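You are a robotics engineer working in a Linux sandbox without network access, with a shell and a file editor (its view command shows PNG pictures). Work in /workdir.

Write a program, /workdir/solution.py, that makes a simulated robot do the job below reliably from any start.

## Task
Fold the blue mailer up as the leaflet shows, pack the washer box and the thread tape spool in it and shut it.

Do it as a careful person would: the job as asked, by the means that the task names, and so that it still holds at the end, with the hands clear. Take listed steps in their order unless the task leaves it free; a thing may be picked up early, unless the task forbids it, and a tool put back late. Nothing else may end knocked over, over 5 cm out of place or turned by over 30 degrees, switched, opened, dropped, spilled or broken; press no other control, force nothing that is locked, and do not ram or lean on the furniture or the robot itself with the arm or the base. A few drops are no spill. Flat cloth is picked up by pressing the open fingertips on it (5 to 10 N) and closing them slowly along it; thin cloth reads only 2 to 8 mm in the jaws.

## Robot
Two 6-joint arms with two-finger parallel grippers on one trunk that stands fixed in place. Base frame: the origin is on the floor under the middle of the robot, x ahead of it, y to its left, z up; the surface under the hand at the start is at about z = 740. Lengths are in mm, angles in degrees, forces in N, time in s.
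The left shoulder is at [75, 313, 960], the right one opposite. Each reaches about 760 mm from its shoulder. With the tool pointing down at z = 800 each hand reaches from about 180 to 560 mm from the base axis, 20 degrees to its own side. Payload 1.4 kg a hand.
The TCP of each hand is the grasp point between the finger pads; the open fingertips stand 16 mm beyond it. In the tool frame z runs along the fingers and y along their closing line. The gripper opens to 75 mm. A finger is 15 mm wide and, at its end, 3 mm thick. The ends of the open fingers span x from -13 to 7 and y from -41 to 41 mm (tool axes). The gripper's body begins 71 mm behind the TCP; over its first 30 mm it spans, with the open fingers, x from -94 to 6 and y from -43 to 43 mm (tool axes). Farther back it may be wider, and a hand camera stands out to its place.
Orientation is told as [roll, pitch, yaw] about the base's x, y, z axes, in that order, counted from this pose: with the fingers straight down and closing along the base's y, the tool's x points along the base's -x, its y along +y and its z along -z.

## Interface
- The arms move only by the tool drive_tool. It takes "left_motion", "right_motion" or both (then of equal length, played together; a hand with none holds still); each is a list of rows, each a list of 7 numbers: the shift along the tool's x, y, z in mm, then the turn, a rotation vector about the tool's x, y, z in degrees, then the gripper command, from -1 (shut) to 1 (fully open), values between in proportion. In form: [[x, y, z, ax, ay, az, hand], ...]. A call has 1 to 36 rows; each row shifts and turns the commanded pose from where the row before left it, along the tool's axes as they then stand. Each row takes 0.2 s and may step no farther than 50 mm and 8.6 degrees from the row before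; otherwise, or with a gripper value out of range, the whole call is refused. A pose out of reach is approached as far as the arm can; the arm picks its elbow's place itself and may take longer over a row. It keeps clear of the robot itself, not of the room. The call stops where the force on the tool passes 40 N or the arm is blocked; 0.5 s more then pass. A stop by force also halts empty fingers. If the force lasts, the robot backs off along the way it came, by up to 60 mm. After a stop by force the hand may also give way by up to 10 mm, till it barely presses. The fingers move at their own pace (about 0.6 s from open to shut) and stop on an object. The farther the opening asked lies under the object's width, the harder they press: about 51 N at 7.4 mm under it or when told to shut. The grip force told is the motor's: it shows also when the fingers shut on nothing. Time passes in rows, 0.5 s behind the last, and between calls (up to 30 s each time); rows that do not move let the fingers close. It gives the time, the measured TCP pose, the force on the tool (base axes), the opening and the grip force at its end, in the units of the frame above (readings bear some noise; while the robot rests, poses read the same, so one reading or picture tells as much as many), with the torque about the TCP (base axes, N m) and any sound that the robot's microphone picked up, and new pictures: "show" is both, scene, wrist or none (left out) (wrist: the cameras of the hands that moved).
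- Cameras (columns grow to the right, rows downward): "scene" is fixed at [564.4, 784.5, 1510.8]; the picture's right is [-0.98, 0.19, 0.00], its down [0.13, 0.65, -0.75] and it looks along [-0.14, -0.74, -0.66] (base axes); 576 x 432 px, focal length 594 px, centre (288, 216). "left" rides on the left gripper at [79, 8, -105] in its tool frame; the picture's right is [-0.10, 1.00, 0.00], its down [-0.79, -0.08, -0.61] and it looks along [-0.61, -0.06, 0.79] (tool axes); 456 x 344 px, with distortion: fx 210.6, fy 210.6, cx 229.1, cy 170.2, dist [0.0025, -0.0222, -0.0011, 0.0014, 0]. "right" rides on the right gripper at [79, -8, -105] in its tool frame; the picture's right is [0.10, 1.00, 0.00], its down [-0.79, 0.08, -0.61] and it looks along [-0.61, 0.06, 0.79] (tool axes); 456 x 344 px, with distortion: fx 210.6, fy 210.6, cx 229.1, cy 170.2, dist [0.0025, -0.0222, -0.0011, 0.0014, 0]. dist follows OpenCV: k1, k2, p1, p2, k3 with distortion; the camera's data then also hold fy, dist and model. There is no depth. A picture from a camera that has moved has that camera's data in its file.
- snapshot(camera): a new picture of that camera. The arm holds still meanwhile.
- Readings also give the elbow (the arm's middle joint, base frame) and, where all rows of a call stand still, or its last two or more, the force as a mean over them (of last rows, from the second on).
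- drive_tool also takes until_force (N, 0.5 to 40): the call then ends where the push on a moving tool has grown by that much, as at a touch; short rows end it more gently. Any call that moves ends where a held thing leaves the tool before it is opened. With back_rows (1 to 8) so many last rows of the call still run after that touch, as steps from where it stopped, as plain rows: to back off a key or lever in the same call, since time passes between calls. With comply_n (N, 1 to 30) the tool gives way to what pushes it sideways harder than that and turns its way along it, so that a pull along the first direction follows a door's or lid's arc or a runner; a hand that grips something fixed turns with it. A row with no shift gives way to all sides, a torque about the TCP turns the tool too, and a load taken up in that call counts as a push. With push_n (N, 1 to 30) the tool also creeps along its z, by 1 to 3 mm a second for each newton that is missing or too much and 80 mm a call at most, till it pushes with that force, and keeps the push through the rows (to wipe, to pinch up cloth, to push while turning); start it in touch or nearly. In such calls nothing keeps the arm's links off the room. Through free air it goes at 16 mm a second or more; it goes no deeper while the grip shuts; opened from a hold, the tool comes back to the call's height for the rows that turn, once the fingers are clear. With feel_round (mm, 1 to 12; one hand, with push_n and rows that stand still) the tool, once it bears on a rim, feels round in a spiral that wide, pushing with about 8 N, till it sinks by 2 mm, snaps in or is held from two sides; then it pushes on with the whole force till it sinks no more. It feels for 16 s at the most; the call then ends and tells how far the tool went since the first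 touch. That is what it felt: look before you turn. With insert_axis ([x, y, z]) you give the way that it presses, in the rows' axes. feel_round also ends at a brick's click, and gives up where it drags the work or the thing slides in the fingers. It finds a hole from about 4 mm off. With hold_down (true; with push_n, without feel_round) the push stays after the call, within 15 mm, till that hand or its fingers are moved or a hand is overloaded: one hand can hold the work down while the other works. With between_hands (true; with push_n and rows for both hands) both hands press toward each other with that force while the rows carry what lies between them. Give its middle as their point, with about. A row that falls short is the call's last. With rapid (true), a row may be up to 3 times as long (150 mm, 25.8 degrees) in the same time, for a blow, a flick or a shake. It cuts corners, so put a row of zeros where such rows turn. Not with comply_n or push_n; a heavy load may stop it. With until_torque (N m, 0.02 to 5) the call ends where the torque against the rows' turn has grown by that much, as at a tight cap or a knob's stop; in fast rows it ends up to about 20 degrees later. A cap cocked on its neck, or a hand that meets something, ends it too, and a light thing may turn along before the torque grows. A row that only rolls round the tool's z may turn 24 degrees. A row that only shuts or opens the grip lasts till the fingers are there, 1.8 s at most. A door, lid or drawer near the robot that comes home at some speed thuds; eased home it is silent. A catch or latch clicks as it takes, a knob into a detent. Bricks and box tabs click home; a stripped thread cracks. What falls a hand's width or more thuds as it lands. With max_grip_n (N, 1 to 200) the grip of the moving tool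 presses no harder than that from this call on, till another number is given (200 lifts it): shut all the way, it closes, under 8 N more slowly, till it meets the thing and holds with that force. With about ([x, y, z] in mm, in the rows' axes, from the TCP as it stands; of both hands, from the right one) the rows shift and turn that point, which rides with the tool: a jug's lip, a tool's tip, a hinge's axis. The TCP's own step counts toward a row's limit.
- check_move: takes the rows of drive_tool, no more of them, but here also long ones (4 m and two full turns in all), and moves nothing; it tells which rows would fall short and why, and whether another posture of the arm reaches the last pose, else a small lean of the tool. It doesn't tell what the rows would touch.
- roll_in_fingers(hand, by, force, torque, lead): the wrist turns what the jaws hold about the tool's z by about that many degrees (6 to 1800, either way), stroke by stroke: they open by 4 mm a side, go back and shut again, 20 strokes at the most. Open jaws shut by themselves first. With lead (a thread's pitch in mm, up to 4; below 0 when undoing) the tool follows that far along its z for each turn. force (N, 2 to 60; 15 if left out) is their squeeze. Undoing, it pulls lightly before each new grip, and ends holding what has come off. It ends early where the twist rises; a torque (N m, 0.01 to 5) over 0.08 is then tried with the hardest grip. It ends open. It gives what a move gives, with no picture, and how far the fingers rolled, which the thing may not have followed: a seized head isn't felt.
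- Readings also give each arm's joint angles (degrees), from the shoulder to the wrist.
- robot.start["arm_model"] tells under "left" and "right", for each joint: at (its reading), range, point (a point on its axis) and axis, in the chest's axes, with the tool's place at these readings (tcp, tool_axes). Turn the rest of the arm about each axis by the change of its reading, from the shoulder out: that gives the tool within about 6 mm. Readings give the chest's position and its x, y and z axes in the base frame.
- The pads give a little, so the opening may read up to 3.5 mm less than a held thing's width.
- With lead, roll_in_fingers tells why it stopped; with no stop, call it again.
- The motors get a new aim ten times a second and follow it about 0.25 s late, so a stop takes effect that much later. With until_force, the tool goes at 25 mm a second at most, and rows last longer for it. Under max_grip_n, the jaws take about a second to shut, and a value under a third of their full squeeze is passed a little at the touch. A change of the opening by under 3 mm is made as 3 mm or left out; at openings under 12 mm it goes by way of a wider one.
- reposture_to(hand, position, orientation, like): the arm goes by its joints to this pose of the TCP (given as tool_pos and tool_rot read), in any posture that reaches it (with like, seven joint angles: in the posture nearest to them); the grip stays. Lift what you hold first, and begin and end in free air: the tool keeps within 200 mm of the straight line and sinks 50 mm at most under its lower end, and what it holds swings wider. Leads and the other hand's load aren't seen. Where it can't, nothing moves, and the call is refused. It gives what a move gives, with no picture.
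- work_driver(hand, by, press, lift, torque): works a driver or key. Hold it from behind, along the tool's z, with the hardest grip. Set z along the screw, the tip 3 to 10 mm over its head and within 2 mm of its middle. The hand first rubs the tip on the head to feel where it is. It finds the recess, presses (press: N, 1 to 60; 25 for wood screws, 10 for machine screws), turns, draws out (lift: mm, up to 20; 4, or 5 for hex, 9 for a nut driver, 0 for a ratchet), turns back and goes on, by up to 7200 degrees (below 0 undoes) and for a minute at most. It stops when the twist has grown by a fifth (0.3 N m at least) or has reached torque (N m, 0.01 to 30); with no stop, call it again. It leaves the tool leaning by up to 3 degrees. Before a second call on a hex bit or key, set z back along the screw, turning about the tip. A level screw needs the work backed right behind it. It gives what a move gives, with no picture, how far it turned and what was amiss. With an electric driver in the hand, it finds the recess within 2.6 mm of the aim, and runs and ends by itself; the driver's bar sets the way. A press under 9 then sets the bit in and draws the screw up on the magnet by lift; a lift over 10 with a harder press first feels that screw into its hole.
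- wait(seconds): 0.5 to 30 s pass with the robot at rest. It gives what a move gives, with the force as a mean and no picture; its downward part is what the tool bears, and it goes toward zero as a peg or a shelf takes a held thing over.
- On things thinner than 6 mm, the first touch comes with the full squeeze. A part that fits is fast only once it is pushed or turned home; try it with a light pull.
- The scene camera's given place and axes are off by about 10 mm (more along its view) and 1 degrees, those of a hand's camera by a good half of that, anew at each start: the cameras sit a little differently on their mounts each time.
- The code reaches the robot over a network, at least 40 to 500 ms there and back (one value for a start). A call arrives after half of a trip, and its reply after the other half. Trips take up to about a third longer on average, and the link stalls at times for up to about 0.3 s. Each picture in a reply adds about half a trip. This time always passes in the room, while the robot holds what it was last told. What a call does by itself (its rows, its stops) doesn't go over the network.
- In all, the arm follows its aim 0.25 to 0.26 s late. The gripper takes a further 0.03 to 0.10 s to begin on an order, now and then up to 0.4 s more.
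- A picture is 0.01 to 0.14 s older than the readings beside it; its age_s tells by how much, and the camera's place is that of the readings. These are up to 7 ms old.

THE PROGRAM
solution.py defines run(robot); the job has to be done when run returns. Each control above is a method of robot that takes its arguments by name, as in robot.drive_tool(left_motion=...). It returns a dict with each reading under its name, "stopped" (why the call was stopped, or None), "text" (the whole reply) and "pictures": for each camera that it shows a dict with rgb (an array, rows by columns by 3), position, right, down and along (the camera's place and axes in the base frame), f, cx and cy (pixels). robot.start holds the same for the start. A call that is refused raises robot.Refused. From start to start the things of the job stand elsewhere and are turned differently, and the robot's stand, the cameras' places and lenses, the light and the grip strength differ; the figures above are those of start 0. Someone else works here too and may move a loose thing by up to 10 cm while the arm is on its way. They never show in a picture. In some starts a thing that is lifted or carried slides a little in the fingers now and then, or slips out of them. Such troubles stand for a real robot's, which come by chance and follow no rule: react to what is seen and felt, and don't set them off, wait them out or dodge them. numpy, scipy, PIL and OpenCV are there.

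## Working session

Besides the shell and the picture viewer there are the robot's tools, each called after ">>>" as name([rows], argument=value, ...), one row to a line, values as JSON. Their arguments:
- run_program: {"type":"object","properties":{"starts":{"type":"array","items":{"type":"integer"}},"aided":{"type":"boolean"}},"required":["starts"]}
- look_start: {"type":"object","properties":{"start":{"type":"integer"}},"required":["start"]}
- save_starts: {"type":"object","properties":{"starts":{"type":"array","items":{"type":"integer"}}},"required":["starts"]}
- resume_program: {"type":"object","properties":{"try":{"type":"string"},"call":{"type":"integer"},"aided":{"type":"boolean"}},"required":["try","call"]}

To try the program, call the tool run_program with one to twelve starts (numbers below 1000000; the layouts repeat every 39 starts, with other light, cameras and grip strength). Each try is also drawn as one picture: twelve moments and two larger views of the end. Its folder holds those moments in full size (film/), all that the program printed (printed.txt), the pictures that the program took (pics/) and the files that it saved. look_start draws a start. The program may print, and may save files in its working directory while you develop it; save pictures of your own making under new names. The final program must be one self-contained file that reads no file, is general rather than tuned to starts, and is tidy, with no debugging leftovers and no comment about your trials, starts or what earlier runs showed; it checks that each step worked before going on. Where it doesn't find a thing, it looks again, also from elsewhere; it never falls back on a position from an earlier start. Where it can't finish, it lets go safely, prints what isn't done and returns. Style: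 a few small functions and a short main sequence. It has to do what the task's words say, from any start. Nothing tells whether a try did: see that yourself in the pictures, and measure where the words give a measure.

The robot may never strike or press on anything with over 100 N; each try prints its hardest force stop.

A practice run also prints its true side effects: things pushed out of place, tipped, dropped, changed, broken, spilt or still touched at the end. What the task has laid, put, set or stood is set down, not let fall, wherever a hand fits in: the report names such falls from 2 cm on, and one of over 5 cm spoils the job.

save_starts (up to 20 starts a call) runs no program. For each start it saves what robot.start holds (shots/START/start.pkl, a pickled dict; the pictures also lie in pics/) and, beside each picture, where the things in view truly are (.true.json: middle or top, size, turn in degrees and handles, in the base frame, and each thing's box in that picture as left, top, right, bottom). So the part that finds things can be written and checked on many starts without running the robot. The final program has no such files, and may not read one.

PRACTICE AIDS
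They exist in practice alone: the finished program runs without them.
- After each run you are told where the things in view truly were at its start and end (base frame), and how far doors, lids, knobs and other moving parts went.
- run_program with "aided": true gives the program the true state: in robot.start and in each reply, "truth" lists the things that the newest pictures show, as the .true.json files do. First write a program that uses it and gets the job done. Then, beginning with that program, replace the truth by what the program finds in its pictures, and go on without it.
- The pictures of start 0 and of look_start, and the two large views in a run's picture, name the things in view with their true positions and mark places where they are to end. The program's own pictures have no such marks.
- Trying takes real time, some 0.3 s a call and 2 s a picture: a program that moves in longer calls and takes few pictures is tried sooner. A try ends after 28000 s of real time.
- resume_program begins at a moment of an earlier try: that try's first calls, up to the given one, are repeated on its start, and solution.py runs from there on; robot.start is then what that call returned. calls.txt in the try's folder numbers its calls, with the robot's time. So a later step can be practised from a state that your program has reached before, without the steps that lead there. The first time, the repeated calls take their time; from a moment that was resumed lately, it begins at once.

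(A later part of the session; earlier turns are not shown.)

```bash
cd /workdir; ls; ls dev runs
```

```text
dev
pics
runs
shots
solution.py
start0
tmp
dev:
chk.py
core.py
e1.py
e10.py
e11.py
e12.py
e2.py
e3.py
e4.py
e5.py
e6.py
e7.py
e8.py
e9.py
feas.py
fing.py
fing2.py
flatfit.py
ik.py
kin.py
kit.py
lib0.py
lib1.py
mk.sh
model.py
mont.py
ops.py
plot.py
t1.py
t2.py
t3.py
t4.py
t5.py
t6.py
t7.py
vm.py

runs:
003_start0
004_start0
005_start0
006_start18
007_start18
008_start0
009_start0
010_start18
011_start0
012_start1
012_start10
013_start0
014_start0
015_start0
016_start0
017_start0
018_start0
019_start0
020_start0
021_start0
022_start0
023_start0
024_start0
```

```bash
cd /workdir/dev; cat core.py; cat model.py
```

```text
import cv2
import numpy as np
from numpy.linalg import inv, norm
from scipy.ndimage import map_coordinates
from scipy.spatial.transform import Rotation

TABLE = 740.0
UP = np.array([0, 0, 1.0])


# ---------------------------------------------------------------- geometry

def sin(degrees):
    return np.sin(np.radians(degrees))


def cos(degrees):
    return np.cos(np.radians(degrees))


def unit(v):
    return np.asarray(v, float) / norm(v)


def turn(axis, degrees):
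    return cv2.Rodrigues(np.radians(degrees) * np.asarray(axis, float))[0]


def rotvec(R):
    return Rotation.from_matrix(R).as_rotvec(degrees=True)


def frame(R=np.eye(3), p=(0, 0, 0)):
    T = np.eye(4)
    T[:3, :3], T[:3, 3] = R, p
    return T


def twist(v):
    """The frame shifted by v[:3] (mm) and turned by the rotation vector v[3:] (degrees)."""
    return frame(turn(v[3:], 1), v[:3])


def apply(T, points):
    return np.asarray(points, float) @ T[:3, :3].T + T[:3, 3]


def pointing(z, x):
    """The orientation with the fingers along z and the camera's side toward x."""
    z = unit(z)
    x = unit(x - z * np.dot(x, z))
    return np.c_[x, np.cross(z, x), z]


# ---------------------------------------------------------------- arms

SIDE = {"left": 1, "right": -1}
JOINT_RANGE = np.array([[-148, 173], [-88, 118], [2, 175], [-88, 88], [2, 178], [-118, 118]], float)
JOINT_STIFFNESS = np.radians([80, 80, 80, 10, 10, 10]) * 1000      # N mm per degree
JOINT_LAG = np.array([.2, .65, .6, .3, .3, .35])                   # degrees that friction holds a joint back
TIP = frame(p=[0, 0, 16])                                          # the fingertips' frame in the tool's


def forward(hand, q):
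    """The fingertip frame at the joint angles q, and its Jacobian (mm and radians per radian)."""
    s = SIDE[hand]
    chain = (([0, 0, -s], q[0], [20, 0, 0]), ([0, 1, 0], q[1], [0, 0, 264]), ([0, 1, 0], q[2] - 90, [245, 0, 60]),
             ([0, 1, 0], q[3], [74, 0, 0]), ([0, 0, s], q[4] - 90, [0, 0, 0]), ([-s, 0, 0], q[5], [182.3, 0, -44]))
    R, p, axes, points = np.eye(3), np.array([60, 300 * s, 960.]), [], []
    for axis, angle, link in chain:
        axes.append(R @ axis)
        points.append(p)
        R = R @ turn(axis, angle)
        p = p + R @ link
    return frame(R @ [[0, 0, 1], [0, 1, 0], [-1, 0, 0]], p), np.c_[np.cross(axes, p - np.array(points)), axes].T


def inverse(hand, T):
    """The joint angles that put the fingertip frame at T."""
    s, fore = SIDE[hand], np.hypot(245, 60)
    w = apply(T, [-44, 0, -182.3]) - [60, 300 * s, 960]
    heading = np.degrees(np.arctan2(w[1], w[0]))
    R = turn(UP, -heading) @ T[:3, :3]
    pitch = 90 - np.degrees(np.arctan2(R[0, 2], -R[2, 2]))
    swing = np.degrees(np.arcsin(R[1, 2]))
    R = (turn([0, 1, 0], pitch) @ turn(UP, swing)).T @ R
    r, z = np.hypot(w[0], w[1]) - 20 - 74 * cos(pitch), w[2] + 74 * sin(pitch)
    bend = np.arccos(np.clip((r * r + z * z - 264 ** 2 - fore ** 2) / (2 * 264 * fore), -1, 1))
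    lean = np.degrees(np.arctan2(r, z) - np.arctan2(fore * np.sin(bend), 264 + fore * np.cos(bend)))
    elbow = np.degrees(bend + np.arctan2(60, 245))
    return np.array([-s * heading, lean, elbow, pitch - lean - elbow + 90, 90 + s * swing,
                     -s * np.degrees(np.arctan2(R[2, 1], R[1, 1]))])


def leeway(hand, T):
    """How many degrees the joints keep from their ends, and the elbow from being stretched, at T."""
    q = inverse(hand, T)
    return min((q - JOINT_RANGE[:, 0]).min(), (JOINT_RANGE[:, 1] - q).min(), (q[2] - 22) / 2)


class Aim:
    """Where the fingertips are to be, how far open, and the force and torque (N mm) that they are to exert."""

    def __init__(self, pose, gap=None, force=(0, 0, 0), torque=(0, 0, 0), pace=30):
        self.pose, self.gap, self.load, self.pace = pose, gap, np.r_[force, torque].astype(float), pace


class Arm:
    """Turns aims into rows, making up for the joints' misreading, friction and softness."""

    def __init__(self, hand, reply):
        self.hand, self.misreading, self.lead = hand, np.zeros(6), np.zeros(6)
        self.read(reply)
        self.restart(min(self.opening, 75))

    def read(self, reply):
        R = Rotation.from_euler("xyz", reply[self.hand + "_tool_rot"], degrees=True).as_matrix()
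        self.reading = frame(R @ np.diag([-1, 1, -1]), reply[self.hand + "_tool_pos"]) @ TIP
        self.q = inverse(self.hand, self.reading)
        self.opening, self.squeeze = reply[self.hand + "_opening"], reply[self.hand + "_grasp_force"]

    def restart(self, gap):
        self.command, self.wanted = self.reading, self.q
        self.aim = Aim(self.pose(), gap)

    def pose(self):
        return forward(self.hand, self.q + self.misreading)[0]

    def count(self, aim):
        """How many rows the way to this aim takes."""
        a, b = self.aim, aim
        swing = abs(inverse(self.hand, b.pose) - inverse(self.hand, a.pose))
        turned = max(norm(rotvec(a.pose[:3, :3].T @ b.pose[:3, :3])), swing[4:].max())
        return int(max(norm(b.pose[:3, 3] - a.pose[:3, 3]) / b.pace, turned / min(6, b.pace / 2),
                       norm(b.load[:3] - a.load[:3]) / 3)) + 1

    def rows(self, aim, count):
        a, b, rows = self.aim, aim, []
        b.gap = a.gap if b.gap is None else b.gap
        qa, qb = inverse(self.hand, a.pose), inverse(self.hand, b.pose)
        for t in np.arange(1, count + 1) / count:
            T = forward(self.hand, qa + t * (qb - qa))[0]
            T[:3, 3] = (1 - t) * a.pose[:3, 3] + t * b.pose[:3, 3]
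            q = inverse(self.hand, T) - self.misreading
            self.lead = np.clip(self.lead + 4 * (q - self.wanted), -JOINT_LAG, JOINT_LAG)
            strain = forward(self.hand, q)[1].T @ (a.load + t * (b.load - a.load)) / JOINT_STIFFNESS
            step = TIP @ inv(self.command) @ forward(self.hand, q + self.lead + strain)[0] @ inv(TIP)
            step = np.r_[step[:3, 3], rotvec(step[:3, :3])]
            step /= max(1, norm(step[:3]) / 49, norm(step[3:]) / 8.5)
            self.command, self.wanted = self.command @ inv(TIP) @ twist(step) @ TIP, q
            rows.append([*map(float, step), float(np.clip((a.gap + t * (b.gap - a.gap)) / 37.5 - 1, -1, 1))])
        self.aim = b
        return rows

    def exerted(self):
        """The force at the fingertips, from how far the joints are held back."""
        held = inverse(self.hand, self.command) - self.lead - self.q
        weight = 1 / (JOINT_LAG * JOINT_STIFFNESS)
        J = forward(self.hand, self.q)[1][:3].T
        return np.linalg.lstsq(J * weight[:, None], held / JOINT_LAG, rcond=None)[0]
THICK = 3.0


def mirrored(points):
    return [(-x, y) for x, y in points[::-1]]


def build_panels():
    """name -> (parent, point on the crease, crease axis, outline), in the flat blank's frame."""
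    def whole(half):
        return half + mirrored(half)
    panels = {
        "base": (None, None, None, whole([(88.2, -53.9), (88.2, 53.9)])),
        "front": ("base", (0, -53.9), (-1, 0), whole([(0.1, -100.9), (5.5, -102.4), (9.5, -106.4), (11, -111.9),
                                                      (85, -111.9), (85, -53.9)])),
        "back": ("base", (0, 53.9), (1, 0), whole([(85, 53.9), (85, 111.9)])),
        "lid": ("back", (0, 111.9), (1, 0), whole([(77, 111.9), (77, 216.6)])),
        "flap": ("lid", (0, 216.6), (1, 0), whole([(73, 216.6), (73, 244), (71, 254), (65.4, 262.4), (57, 268),
                                                   (47, 270)])),
    }
    ear = [(85, 57.5), (131, 57.5), (134.6, 61), (134.6, 94), (110, 108), (85, 110)]
    sides = {
        "outer": ("base", 88.2, [(88.2, -54.5), (146.2, -54.5), (146.2, 54.5), (88.2, 54.5)]),
        "top": ("outer", 146.2, [(146.2, -51), (153.2, -51), (153.2, 51), (146.2, 51)]),
        "inner": ("top", 153.2, [(153.2, -51), (208, -48), (208, 48), (153.2, 51)]),
        "fear": ("front", 85, [(x, -y) for x, y in ear[::-1]]),
        "bear": ("back", 85, ear),
        "wing": ("lid", 77, [(77, 114), (87, 117), (97, 123), (108, 133), (118, 146), (126, 160), (126, 193),
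                             (77, 210)]),
    }
    for side, sign in (("R", 1), ("L", -1)):
        for name, (parent, x, outline) in sides.items():
            panels[name + side] = (parent + side if parent in sides else parent, (sign * x, 0), (0, -sign),
                                   outline if sign > 0 else mirrored(outline))
    return panels


PANELS = build_panels()


def panel_frames(angles):
    """Where each panel's flat coordinates lie in the base panel's frame, at these crease angles."""
    frames = {}
    for name, (parent, point, axis, _) in PANELS.items():
        if parent is None:
            frames[name] = np.eye(4)
        else:
            R, p = turn([*axis, 0], angles.get(name, 0)), np.array([*point, THICK / 2])
            frames[name] = frames[parent] @ frame(R, p - R @ p)
    return frames
```

```bash
cd /workdir/dev; cat kit.py; cat ops.py; cat e12.py; cat mk.sh
```

```text
import pickle, os
from scipy.optimize import least_squares
np.set_printoptions(precision=1,suppress=True,linewidth=200)
def pix(p,X):
    x=X[...,0]/X[...,2]; y=X[...,1]/X[...,2]
    if 'dist' in p:
        k1,k2,p1,p2,k3=p['dist']; r2=np.minimum(x*x+y*y,2.2); g=1+k1*r2+k2*r2**2+k3*r2**3
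        x,y=x*g+2*p1*x*y+p2*(r2+2*x*x), y*g+p1*(r2+2*y*y)+2*p2*x*y
    return np.stack([p['cx']+p['f']*x,p['cy']+p.get('fy',p['f'])*y],-1)
tf=apply
def se3(v): return frame(Rotation.from_rotvec(v[3:]).as_matrix(),v[:3])
NOM={'left':se3([79.2,7.7,-104.2,-0.4964,-0.5475,1.6017]),'right':se3([79.2,-7.8,-104.4,-0.5337,-0.4839,1.4153])}
def fingerpts(half=37.5):
    ZA=np.array([14,8,0,-10,-20,-30,-40.]); ZB=np.array([13,8,0,-10,-20,-30,-40.])
    A=[3.42,4.5,5.92,7.65,11.58,15.82,19.99];B=[-6.64,-12.42,-20.61,-28.76,-37.15,-45.61,-54.0]; P=[];D=[];O=[]
    for s in(-1,1):
        for z in np.arange(14,-40,-2.):
            f=lambda z:np.array([6,s*(half+np.interp(-z,-ZA,A)),z]); P.append(f(z));D.append(f(z-1)-f(z));O.append([0,s,0])
        for z in np.arange(13,-40,-2.):
            f=lambda z:np.array([np.interp(-z,-ZB,B),s*(half+2.54*(16-z)/56),z]); P.append(f(z));D.append(f(z-1)-f(z));O.append([0,-s,0])
        for y in (1,1.5,2,1,1.5,2): P.append([6,s*(half+y),16]);D.append([0,1,0]);O.append([0,0,1])
    return np.array(P),np.array(D),np.array(O,float)
def calib(p,h):
    P,D,O=fingerpts(); v=np.zeros(6); PR=np.r_[[1/5.]*3,[1/.01]*3]
    img=cv2.GaussianBlur(p['rgb'].astype(np.float32).max(-1),(0,0),.6)
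    for W in (25,25,15,8,4,3,2,2):
        Ci=inv(NOM[h]@se3(v)); u=pix(p,tf(Ci,P)); e=pix(p,tf(Ci,P+.3*D))-u
        n=np.c_[e[:,1],-e[:,0]]; n/=np.linalg.norm(n,axis=1)[:,None]; n*=np.sign(((pix(p,tf(Ci,P+O*.3))-u)*n).sum(1))[:,None]
        s=np.arange(-W-3,W+3.1,.5); U=u[:,None]+s[None,:,None]*n[:,None]; q=map_coordinates(img,[U[...,1],U[...,0]],order=1,mode='nearest')
        g=(q[:,7:-5]-q[:,5:-7])*(q[:,12:]>q[:,:-12]*1.4+10)*(q[:,:-12]<100); i=g.argmax(1); ii=np.clip(i,1,g.shape[1]-2)
        a_,b_,c_=[g[np.arange(len(i)),ii+k] for k in(-1,0,1)]; r=s[6:-6][i]+np.clip(.25*(a_-c_)/np.minimum(a_-2*b_+c_,-1e-6),-.25,.25)
        m=u+r[:,None]*n; ok=g.max(1)>6
        res=lambda v:((pix(p,tf(inv(NOM[h]@se3(v)),P))-m)*n).sum(1)
        for it in range(4):
            r=res(v); J=np.stack([(res(v+np.eye(6)[j]*1e-4)-r)/1e-4 for j in range(6)],1); w=ok/(1+(r/(W/(3+it)))**2)/max(1,W/3)**2
            v=v-np.linalg.solve(J.T@(J*w[:,None])+np.diag(PR**2),J.T@(w*r)+PR**2*v)
    print('calib',h,v*[1,1,1,57,57,57],ok.sum(),'%.2f'%np.median(abs(r[ok])))
    return NOM[h]@se3(v)
def samples():
    polys=[np.array(v[3],np.float32) for v in PANELS.values()]
    P=[];N=[]
    for q in polys:
        for a,b in zip(q,np.roll(q,-1,0)):
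            L=np.linalg.norm(b-a); d=(b-a)/L; n=np.array([d[1],-d[0]])
            k=int(L//4)
            for t in (np.arange(k)+.5)/max(k,1):
                x=a+t*(b-a)
                if all(cv2.pointPolygonTest(r,tuple(map(float,x+n*s)),False)<0 for r in polys for s in(1.5,6)): P.append([*x,THICK]);N.append([*n,0])
    return np.array(P),np.array(N)
def flatfit(p,C,sig=(25,15,8,4,3,3)):
    P,N=samples()
    f=cv2.GaussianBlur(p['rgb'].astype(np.float32),(0,0),.6); b=(f[...,2]-f[...,0])/(f[...,2]+f[...,0]+20); d=f[...,2]-f[...,0]
    for W in sig:
      for rep in range(2):
        Ci=inv(C); X=tf(Ci,P); u=pix(p,X); e=pix(p,tf(Ci,P+np.cross([0,0,1],N)*.5))-u
        n=np.c_[e[:,1],-e[:,0]]; n/=np.linalg.norm(n,axis=1)[:,None]; n*=np.sign(((pix(p,tf(Ci,P+N*.5))-u)*n).sum(1))[:,None]
        s=np.arange(-W-3,W+3.1,.5); U=u[:,None]+s[None,:,None]*n[:,None]
        v=map_coordinates(b,[U[...,1],U[...,0]],order=1,cval=np.nan); dv=map_coordinates(d,[U[...,1],U[...,0]],order=1,cval=np.nan)
        ok=(v[:,:-12]>.12)&(v[:,12:]<-.08); g=np.where(ok,np.nan_to_num(dv[:,5:-7]-dv[:,7:-5]),0)*np.exp(-(s[6:-6]/W)**2/2)
        i=g.argmax(1); good=(g.max(1)>3)&(X[:,2]>20); r=s[6:-6][i]
        ii=np.clip(i,1,g.shape[1]-2); a_,b_,c_=[g[np.arange(len(i)),ii+k] for k in(-1,0,1)]; r=r+np.clip(.25*(a_-c_)/np.minimum(a_-2*b_+c_,-1e-6),-.25,.25)
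        J=np.stack([((pix(p,tf(inv(C@se3(np.eye(6)[k]*h)),P))-u)*n).sum(1)/h for k,h in enumerate([.1]*3+[1e-4]*3)],1)
        w=good*1.
        for it in range(5):
            x=np.linalg.solve(J.T@(J*w[:,None])+np.diag([1e-2]*3+[300]*3)*W/3,J.T@(w*r)); w=good/(1+((r-J@x)/(W/4))**2)
        C=C@se3(x)
    return C,good.sum(),np.median(abs((r-J@x)[good]))
short=lambda n:n.replace('blue mailer ','').replace('right ','R').replace('left ','L').replace(' wall','').replace('wall ','').replace(' ','')
class Bot:
    def __init__(s,robot):
        s.r=robot; s.last=robot.start; s.n=0; s.L=Arm('left',s.last); s.R=Arm('right',s.last); s.ang={}; s.mount=dict(NOM); s.M=np.eye(4); s.tilt=0; s.truth(s.last); s.log=[]
    def truth(s,rep):
        for t in rep.get('truth') or []:
            if 'now' in t: s.ang[short(t['name'])]=t['now']
            if t['name']=='blue mailer': s.Mt=frame(turn(UP,t['yaw']),[*t['centre'][:2],740]); s.tm=t
        if s.n==0: s.M=s.Mt
    def hinges(s):
        print('      ',' '.join('%s=%.0f'%kv for kv in sorted(s.ang.items()) if abs(kv[1])>2.5),s.tm['centre'],s.tm['yaw'],s.tm['tilt'],flush=True)
    def see(s,cam='scene'):
        s.n+=1; rep=s.r.snapshot(camera=cam); s.truth(rep); s.hinges(); s.keep(rep); return rep['pictures'][cam]
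    def keep(s,rep):
        for c,p in rep['pictures'].items():
            pickle.dump(dict(cam=c,pic=p,q={a.hand:a.q for a in(s.L,s.R)},mis={a.hand:a.misreading for a in(s.L,s.R)},op={a.hand:a.opening for a in(s.L,s.R)},mount=s.mount,ang=dict(s.ang),tm=s.tm),open('v%03d_%s.pkl'%(s.n,c),'wb'))
    def move(s,ways,tag='',**k):
        n=max(len(w) for w in ways.values()); rows={a:[] for a in ways}
        for i in range(n):
            aims={a:w[min(i,len(w)-1)] for a,w in ways.items()}; c=max(a.count(m) for a,m in aims.items())
            for a,m in aims.items():
                if leeway(a.hand,m.pose)<0: print('  !leeway',a.hand,inverse(a.hand,m.pose))
                rows[a]+=a.rows(m,c)
        N=len(next(iter(rows.values())))
        for i in range(0,N,36):
            kk=dict(k)
            if i+36<N: kk.pop('show',None)
            s.last=s.r.drive_tool(**{a.hand+'_motion':r[i:i+36] for a,r in rows.items()},**kk); s.n+=1
            for a in(s.L,s.R): a.read(s.last)
            bad=[(k_,v) for k_,v in s.last.items() if 'out of reach' in k_]
            if s.last['stopped'] or bad:
                print('  !!',s.last['stopped'],bad)
                for a in (s.L,s.R): a.restart(a.aim.gap)
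                break
        if tag is not None:
            for a in ways: s.rep(a,tag)
        if k.get('show'): s.truth(s.last); s.hinges(); s.keep(s.last)
    def rep(s,a,tag):
        T=inv(s.M)@a.pose(); W=inv(s.M)@a.aim.pose
        print('#%d'%s.n,tag,a.hand[0],'p',T[:3,3],'e',T[:3,3]-W[:3,3],'r',rotvec(T[:3,:3]@W[:3,:3].T).round(),'F',s.M[:3,:3].T@a.exerted(),'o',a.opening,'g',a.squeeze,flush=True)
    def at(s,p,R,gap=None,force=(0,0,0),torque=(0,0,0),pace=30): return Aim(s.M@frame(R,p),gap,s.M[:3,:3]@force,s.M[:3,:3]@torque,pace)
    def go(s,a,*aims,**k): s.move({a:list(aims)},**k)
    def parked(s,a): return Aim(frame(pointing([0,0,-1],[-1,0,0]),[270,360*SIDE[a.hand],930]),75,pace=45)
    def park(s,*arms): s.move({a:[Aim(frame(a.aim.pose[:3,:3],[*a.aim.pose[:2,3],max(a.aim.pose[2,3],900)])),s.parked(a)] for a in arms},tag=None)
    def calibrate(s,arms):
        V=[]
        for a in arms:
            d=s.M[:2,3]-[60,300*SIDE[a.hand]]; H=turn(UP,np.degrees(np.arctan2(d[1],d[0])))
            for i,(p,z,x) in enumerate((([-10,0,130],[.1,0,-1],[-1,0,0]),([0,-20,90],[.1,-.45,-1],[-.4,1,0]),([0,20,90],[.1,.45,-1],[-.4,-1,0]),([-20,0,80],[.5,0,-1],[-1,0,0]))):
                s.go(a,Aim(frame(H@pointing(z,x),s.M[:3,3]+H@p),75,pace=45),tag=None); s.n+=1; rep=s.r.snapshot(camera=a.hand); pic=rep['pictures'][a.hand]; s.keep(rep)
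                if i==0: s.mount[a.hand]=calib(pic,a.hand)
                C,n,r=flatfit(pic,inv(s.M)@a.pose()@inv(TIP)@s.mount[a.hand])
                if n>80: V.append((a,a.q,C@inv(s.mount[a.hand])@TIP))
            s.park(a)
        def res(v):
            M=s.M@twist([*v[12:14],0,0,0,v[14]]); o=[]
            for a,q,m in V:
                D=inv(forward(a.hand,q+v[(a is s.R)*6:][:6])[0])@M@m; o+=[*D[:3,3],*rotvec(D[:3,:3])*4]
            return np.r_[o,v[:12]/1.5,v[12:]*[2,2,3]]
        r=least_squares(res,np.zeros(15),loss='soft_l1'); v=r.x; print('offsets',v,len(V),'rms %.1f'%r.fun[:-15].std())
        s.L.misreading,s.R.misreading=v[:6],v[6:12]
        for a in(s.L,s.R): a.aim.pose=forward(a.hand,a.wanted+a.misreading)[0]
    def save(s,name):
        r,s.r=s.r,None; pickle.dump((dict(s.__dict__,L=s.L.__dict__|{'aim':s.L.aim.__dict__},R=s.R.__dict__|{'aim':s.R.aim.__dict__},last=None)),open('st_%s.pkl'%name,'wb')); s.r=r; print('== saved',name,'call',s.n)
def resume(robot,path):
    d=pickle.load(open('/workdir/runs/'+path,'rb')); b=Bot.__new__(Bot); b.__dict__=d; b.r=robot; b.last=robot.start
    for k in 'LR':
        a=Arm.__new__(Arm); a.__dict__=d[k]; m=Aim.__new__(Aim); m.__dict__=a.aim; a.aim=m; setattr(b,k,a)
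    return b
HAND={1:'R',-1:'L'}
def aim(F,p,wrist,camera,gap=0,other=None,force=(0,0,0),torque=(0,0,0),pace=20):
    A=F[:3,:3]; R=pointing(-A@wrist,A@camera); p=apply(F,p)
    if other is not None: p=p+R[:,1]*np.sign(R[:,1]@A@other)*gap/2
    return Aim(frame(R,p),gap,A@force,np.linalg.det(A)*A@torque,pace)
def back_off(a,d,gap=None,pace=30): return Aim(a.pose@frame(p=[0,0,-d]),a.gap if gap is None else gap,pace=pace)
def shifted(a,d,gap=None,pace=30): return Aim(frame(p=d)@a.pose,a.gap if gap is None else gap,pace=pace)
def regap(a,gap): return Aim(a.pose,gap,a.load[:3],a.load[3:])
def sided(M,s): return M@np.diag([s,1,1,1])
def walled(M,s,w,th): return sided(M,s)@frame(np.array([[1,0,0],[0,-w*sin(th),w*cos(th)],[0,cos(th),sin(th)]]),[0,w*53.9,1.5])
def travel(b,a,to,z=990):
    b.go(a,shifted(a.aim,[0,0,max(0,z-a.aim.pose[2,3])],pace=45),shifted(to,[0,0,max(0,z-to.pose[2,3])],pace=45),to,tag=None)
def wait(b,t): b.r.wait(seconds=t); b.n+=1
def look(b):
    b.see(); b.M=b.Mt
def hold(b,a,F,p,wrist,camera,N=10):
    at=lambda z,**k:aim(F,[*p,z],wrist,camera,**k)
    travel(b,a,back_off(at(12),70),z=900); b.go(a,at(9),at(5,force=[0,0,-N]),tag='hold')
def unhold(b,a): b.go(a,shifted(a.aim,[0,0,6],pace=8),back_off(shifted(a.aim,[0,0,12]),80),tag=None); b.park(a)
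ray=lambda a:np.array([0,-cos(a),sin(a)])
def swing(b,top=116):
    L,R,M=b.L,b.R,b.M; x=-45
    hold(b,R,M,[55,84],[.3,.68,.66],[1,0,0],N=11)
    def hook(al,F=0):
        n=np.array([0,sin(al),cos(al)])
        return aim(M,np.array([x,53.9,1.5])+165.8*ray(al)-1.5*n-25*ray(max(al,55)),ray(55),[-1,0,0],55,UP,F*n,pace=14)
    a=hook(0); o=lambda d,**k:shifted(a,M[:3,:3]@d,**k)
    b.go(L,shifted(aim(M,[x,-110,0],ray(80),[-1,0,0],55),[0,0,150],pace=40),o([0,-28,45]),o([0,-28,-6],pace=15),o([0,0,-6],pace=10),*[hook(al,.6+al/130) for al in np.linspace(10,top,10)],show='scene',tag='top')
    wait(b,6); b.go(L,hook(100),hook(85),hook(72),tag=None); unhold(b,R)
def lower(b,W):
    L,M=b.L,b.M; x=-45
    def grip(M,al,phi,gap=0,press=0,T=0,h=20): return aim(M,np.array([x,53.9,1.5])+107.8*ray(al)+h*ray(phi),ray(phi),[-1,0,0],gap,force=[0,0,-press],torque=[-T,0,0],pace=14)
    b.go(L,grip(M,66,64,55),grip(M,66,64,20),grip(M,66,64),grip(M,66,64),show='scene',tag='pinch')
    b.go(L,*[grip(M,al,62,press=1) for al in (50,35,20)],grip(M,0,65,press=2,T=100),grip(M,0,85,press=2,T=130),show='scene',tag='low')
    D=inv(M)@W; v=np.r_[D[:3,3],rotvec(D[:3,:3])]
    b.go(L,*[grip(M@twist(v*t),0,85+12*t,press=2,T=130) for t in (.25,.5,.75,1)],show='scene',tag='carry'); wait(b,3)
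    b.go(L,grip(W,0,60,press=1),grip(W,0,60,gap=30),back_off(grip(W,0,60,gap=30),70),tag=None); b.park(L)
def overfold(b,w,s=1,top=138):
    a=getattr(b,HAND[s]); M=b.M; rest=b.ang['back' if w>0 else 'front']
    def at(th,gap=0,T=0):
        F=walled(M,s,w,th); down=F[:3,:3].T@[0,0,-T/108-1*(T>0)]
        return aim(F,[104,0,33],[sin(30),0,cos(30)],[-1,0,0],gap,force=down,torque=np.array([-T,0,0])+np.cross([0,0,-33],down),pace=14)
    t0=rest+6
    travel(b,a,back_off(at(t0,40),75),z=900); b.go(a,at(t0,40),at(t0),at(t0),show='wrist',tag='pinch')
    b.go(a,*[at(th,T=4*(th-max(rest,th/2))) for th in np.linspace(t0+15,top,5)],show='both',tag='top'); wait(b,7); b.see()
    b.go(a,at(110,T=100),at(84),at(84,30),back_off(at(84,30),75),tag=None)
def ear(b,s,w):
    a=getattr(b,HAND[s]); F=walled(b.M,s,w,b.ang['back' if w>0 else 'front']); u=[sin(48),0,cos(48)]
    def at(th,gap=70,r=38,f=0,o=0):
        n=np.array([-sin(th),cos(th),0]); c=np.array([85+r*cos(th),r*sin(th),28])-(1.5+o)*n
        return aim(F,c+[4*sin(min(th,90)),-4*max(cos(th),0),0],u,[-1,0,0],gap,[0,-1,0],f*n,pace=14)
    travel(b,a,back_off(at(0,o=12),70),z=900)
    b.go(a,at(0,o=12),*[at(th,f=th/65) for th in (25,50,75,100)],show='both',tag='sweep')
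    b.go(a,at(120,45,f=1.2),at(135,33),at(150,22.5),show='both',tag='squeeze'); wait(b,6)
    b.go(a,at(135,40),at(110,50),at(80,50,o=6),back_off(at(80,50,o=6),70),tag=None); b.see()
def run(robot):
    b=resume(robot,'013_start0/st_cal.pkl'); L,R=b.L,b.R
    swing(b); lower(b,frame(turn(UP,-90),[400,0,740])); look(b); b.save('low')
    overfold(b,-1); look(b); overfold(b,1); b.park(R); look(b); b.save('walls')
    hold(b,L,sided(b.M,-1),[40,0],[.7,-.1,.7],[0,-1,0]); ear(b,1,-1); ear(b,1,1); b.park(R); unhold(b,L); look(b); b.save('ears1')
#!/bin/bash
cd /workdir/dev; cat core.py model.py kit.py "$@" > ../solution.py; python3 -c "import ast;ast.parse(open('../solution.py').read())"
```

```bash
cd /workdir/dev; cat chk.py; cat t7.py; cat vm.py; ls ../runs/024_start0 ../runs/024_start0/pics ../runs/024_start0/film; ls ../shots/0 ../shots/0/pics; nproc; free -g
```

```text
import os
os.chdir('/workdir/dev')
exec(open('core.py').read()); exec(open('model.py').read()); exec(open('ops.py').read())
np.set_printoptions(precision=0,suppress=True,linewidth=200)
def handpts(gap):
    D=[0,2,8,16,26,36,46,56,72,87]; TH=[3,3.4,4.5,5.9,7.6,11.6,15.8,20,24,24]; XM=[-4,-6,-12,-20.6,-28.8,-37,-45.6,-54,-68,-68]
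    P={'tip':[],'fing':[]}
    for d in np.arange(0,88,3.):
        for x in np.linspace(np.interp(d,D,XM),6,7):
            for y in (0,np.interp(d,D,TH)*np.interp(x,[np.interp(d,D,XM),6],[.5,1])):
                for s in(-1,1): P['tip' if d<25 else 'fing'].append([x,s*(gap/2+y),-d])
    g=np.mgrid[-94:7:10,-43:44:8.6,-117:-86:10].reshape(3,-1).T; P['palm']=g
    a=np.arange(0,360,20); P['cyl']=[[-44+32*cos(t),32*sin(t),-d] for t in a for d in range(117,190,12)]
    S=np.array([[cos(t)*cos(e),sin(t)*cos(e),sin(e)] for t in a for e in(-60,-30,0,30,60)])
    P['wrist']=S*55+[-44,0,-190]; P['cam']=np.r_[S*20+[84,0,-128],np.linspace([-10,0,-150],[80,0,-135],8)]
    return {k:np.array(v,float) for k,v in P.items()}
def dist(X,poly):
    poly=np.array(poly,float); a=poly; b=np.roll(poly,-1,0); p=X[:,None,:2]
    t=np.clip(((p-a)*(b-a)).sum(-1)/((b-a)**2).sum(-1),0,1); d=np.linalg.norm(p-a-t[...,None]*(b-a),axis=-1).min(1)
    ins=(((a[:,1]>p[...,1])!=(b[:,1]>p[...,1]))&(p[...,0]<(b[:,0]-a[:,0])*(p[...,1]-a[:,1])/(b[:,1]-a[:,1]+1e-12)+a[:,0])).sum(1)%2==1
    return np.hypot(np.where(ins,0,d),np.maximum(abs(X[:,2]-1.5)-1.5,0))
def chk(hand,a,M,ang,tag='',near=12,others=()):
    H={k:apply(a.pose,v) for k,v in handpts(a.gap or 0).items()}; fr=panel_frames(ang); out=[]
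    for k,X in H.items():
        L=apply(inv(M),X); r=sorted((dist(apply(inv(fr[n]),L),PANELS[n][3]).min(),n) for n in PANELS)
        out+=['%s:%s=%.0f'%(k,n,d) for d,n in r[:3] if d<(near if k!='tip' else 5)]
        if L[:,2].min()<near and k!='tip': out.append('%s:table=%.0f'%(k,L[:,2].min()))
    X=np.vstack(list(H.values()))
    for o in others:
        Y=np.vstack([apply(o.pose,v) for v in handpts(o.gap or 0).values()]); from scipy.spatial import cKDTree; out.append('OTHER=%.0f'%cKDTree(Y).query(X)[0].min())
    print('%-10s'%tag,hand[0],inverse(hand,a.pose),'lee %.0f minx %.0f '%(leeway(hand,a.pose),X[:,0].min()),' '.join(out))
def both(**k):
    d={}
    for n,v in k.items():
        if n in PANELS: d[n]=v
        else: d[n+'R']=d[n+'L']=v
    return d
W=frame(turn(UP,-90),[400,0,740])
exec(open('/workdir/dev/chk.py').read())
M=W
print('overfold')
for w,n in((-1,'front'),(1,'back')):
  for th in(60,100,138):
    ang=dict(front=82 if w>0 else 55,back=57); ang[n]=th
    a=aim(walled(M,1,w,th),[104,0,33],[sin(30),0,cos(30)],[-1,0,0],40 if th==60 else 3); chk('right',a,M,ang,'%s%d'%(n,th))
    if th==60: chk('right',back_off(a,60),M,ang,' off')
print('hold'); ang=dict(front=81,back=80)
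for u,c in(([.7,-.1,.7],[0,-1,0]),([.7,-.1,.7],[1,0,0]),([.55,-.1,.8],[-1,0,0]),([.55,-.4,.7],[0,-1,0]),([.55,-.3,.75],[.7,-.7,0])):
    H=aim(sided(M,-1),[40,0,3],u,c); chk('left',H,M,ang,str(u)); chk('left',H,M,dict(ang,fearL=88,bearL=88),' ears')
H=aim(sided(M,-1),[40,0,3],[.7,-.1,.7],[1,0,0])
print('ears')
for w,n in((-1,'fearR'),(1,'bearR')):
  F=walled(M,1,w,81)
  for th,gap in((0,70),(50,70),(100,70),(150,22.5)):
    nn=np.array([-sin(th),cos(th),0]); c=np.array([85+38*cos(th),38*sin(th),28])-1.5*nn
    a=aim(F,c+[4*sin(min(th,90)),-4*max(cos(th),0),0],[sin(48),0,cos(48)],[-1,0,0],gap,[0,-1,0]); chk('right',a,M,dict(ang,**{n:th}),n+str(th),others=[H])
    if th==0: chk('right',back_off(a,60),M,ang,' off')
import sys,pickle,cv2,numpy as np,glob,os
# usage: vm.py run cols scale 21s 21l ...
run=glob.glob('/workdir/runs/%03d_*'%int(sys.argv[1].split('_')[0])+(sys.argv[1].split('_')[1] if '_' in sys.argv[1] else ''))[0]; cols,sc=int(sys.argv[2]),float(sys.argv[3]); ims=[]
if os.path.exists('/workdir/tmp/a.png'): os.remove('/workdir/tmp/a.png')
for k in sys.argv[4:]:
    f=glob.glob(run+'/v%03d_%s*.pkl'%(int(k[:-1]),k[-1]))[0]; im=pickle.load(open(f,'rb'))['pic']['rgb'][...,::-1].copy()
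    if k[-1]=='s':
        a=[int(v) for v in os.environ.get('CROP','110,60,490,347').split(',')]; im=cv2.resize(im[a[1]:a[3],a[0]:a[2]],(456,344),interpolation=cv2.INTER_CUBIC)
    im=(255*(im/255.)**float(os.environ.get('GAM',.8))).astype(np.uint8)
    im=cv2.resize(im,None,fx=sc,fy=sc,interpolation=cv2.INTER_CUBIC if sc>1 else cv2.INTER_AREA); cv2.putText(im,k,(3,14),0,0.5,(0,0,255),1); ims.append(im)
while len(ims)%cols: ims.append(ims[0]*0)
cv2.imwrite('/workdir/tmp/a.png',np.vstack([np.hstack(ims[i:i+cols]) for i in range(0,len(ims),cols)]))
../runs/024_start0:
calls.txt
film
film.png
pics
printed.txt
solution.py
st_ears1.pkl
st_low.pkl
st_walls.pkl
v024_scene.pkl
v029_scene.pkl
v030_scene.pkl
v031_scene.pkl
v035_scene.pkl
v037_right.pkl
v038_right.pkl
v038_scene.pkl
v040_scene.pkl
v042_scene.pkl
v044_right.pkl
v045_right.pkl
v045_scene.pkl
v047_scene.pkl
v050_scene.pkl
v054_right.pkl
v054_scene.pkl
v055_right.pkl
v055_scene.pkl
v058_scene.pkl
v060_right.pkl
v060_scene.pkl
v061_right.pkl
v061_scene.pkl
v064_scene.pkl
v068_scene.pkl

../runs/024_start0/film:
00_37s.png
01_51s.png
02_64s.png
03_78s.png
04_92s.png
05_110s.png
06_114s.png
07_130s.png
08_149s.png
09_159s.png
10_169s.png
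11_183s.png

../runs/024_start0/pics:
028_scene.json
028_scene.png
034_scene.json
034_scene.png
041_scene.json
041_scene.png
042_scene.json
042_scene.png
043_scene.json
043_scene.png
048_scene.json
048_scene.png
051_right.json
051_right.png
052_right.json
052_right.png
052_scene.json
052_scene.png
055_scene.json
055_scene.png
057_scene.json
057_scene.png
059_right.json
059_right.png
060_right.json
060_right.png
060_scene.json
060_scene.png
063_scene.json
063_scene.png
067_scene.json
067_scene.png
072_right.json
072_right.png
072_scene.json
072_scene.png
073_right.json
073_right.png
073_scene.json
073_scene.png
076_scene.json
076_scene.png
078_right.json
078_right.png
078_scene.json
078_scene.png
079_right.json
079_right.png
079_scene.json
079_scene.png
082_scene.json
082_scene.png
086_scene.json
086_scene.png
../shots/0:
pics
start.pkl

../shots/0/pics:
000_left.json
000_left.png
000_left.true.json
000_right.json
000_right.png
000_right.true.json
000_scene.json
000_scene.png
000_scene.true.json
2
               total        used        free      shared  buff/cache   available
Mem:               3           0           3           0           0           3
Swap:              0           0           0
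```

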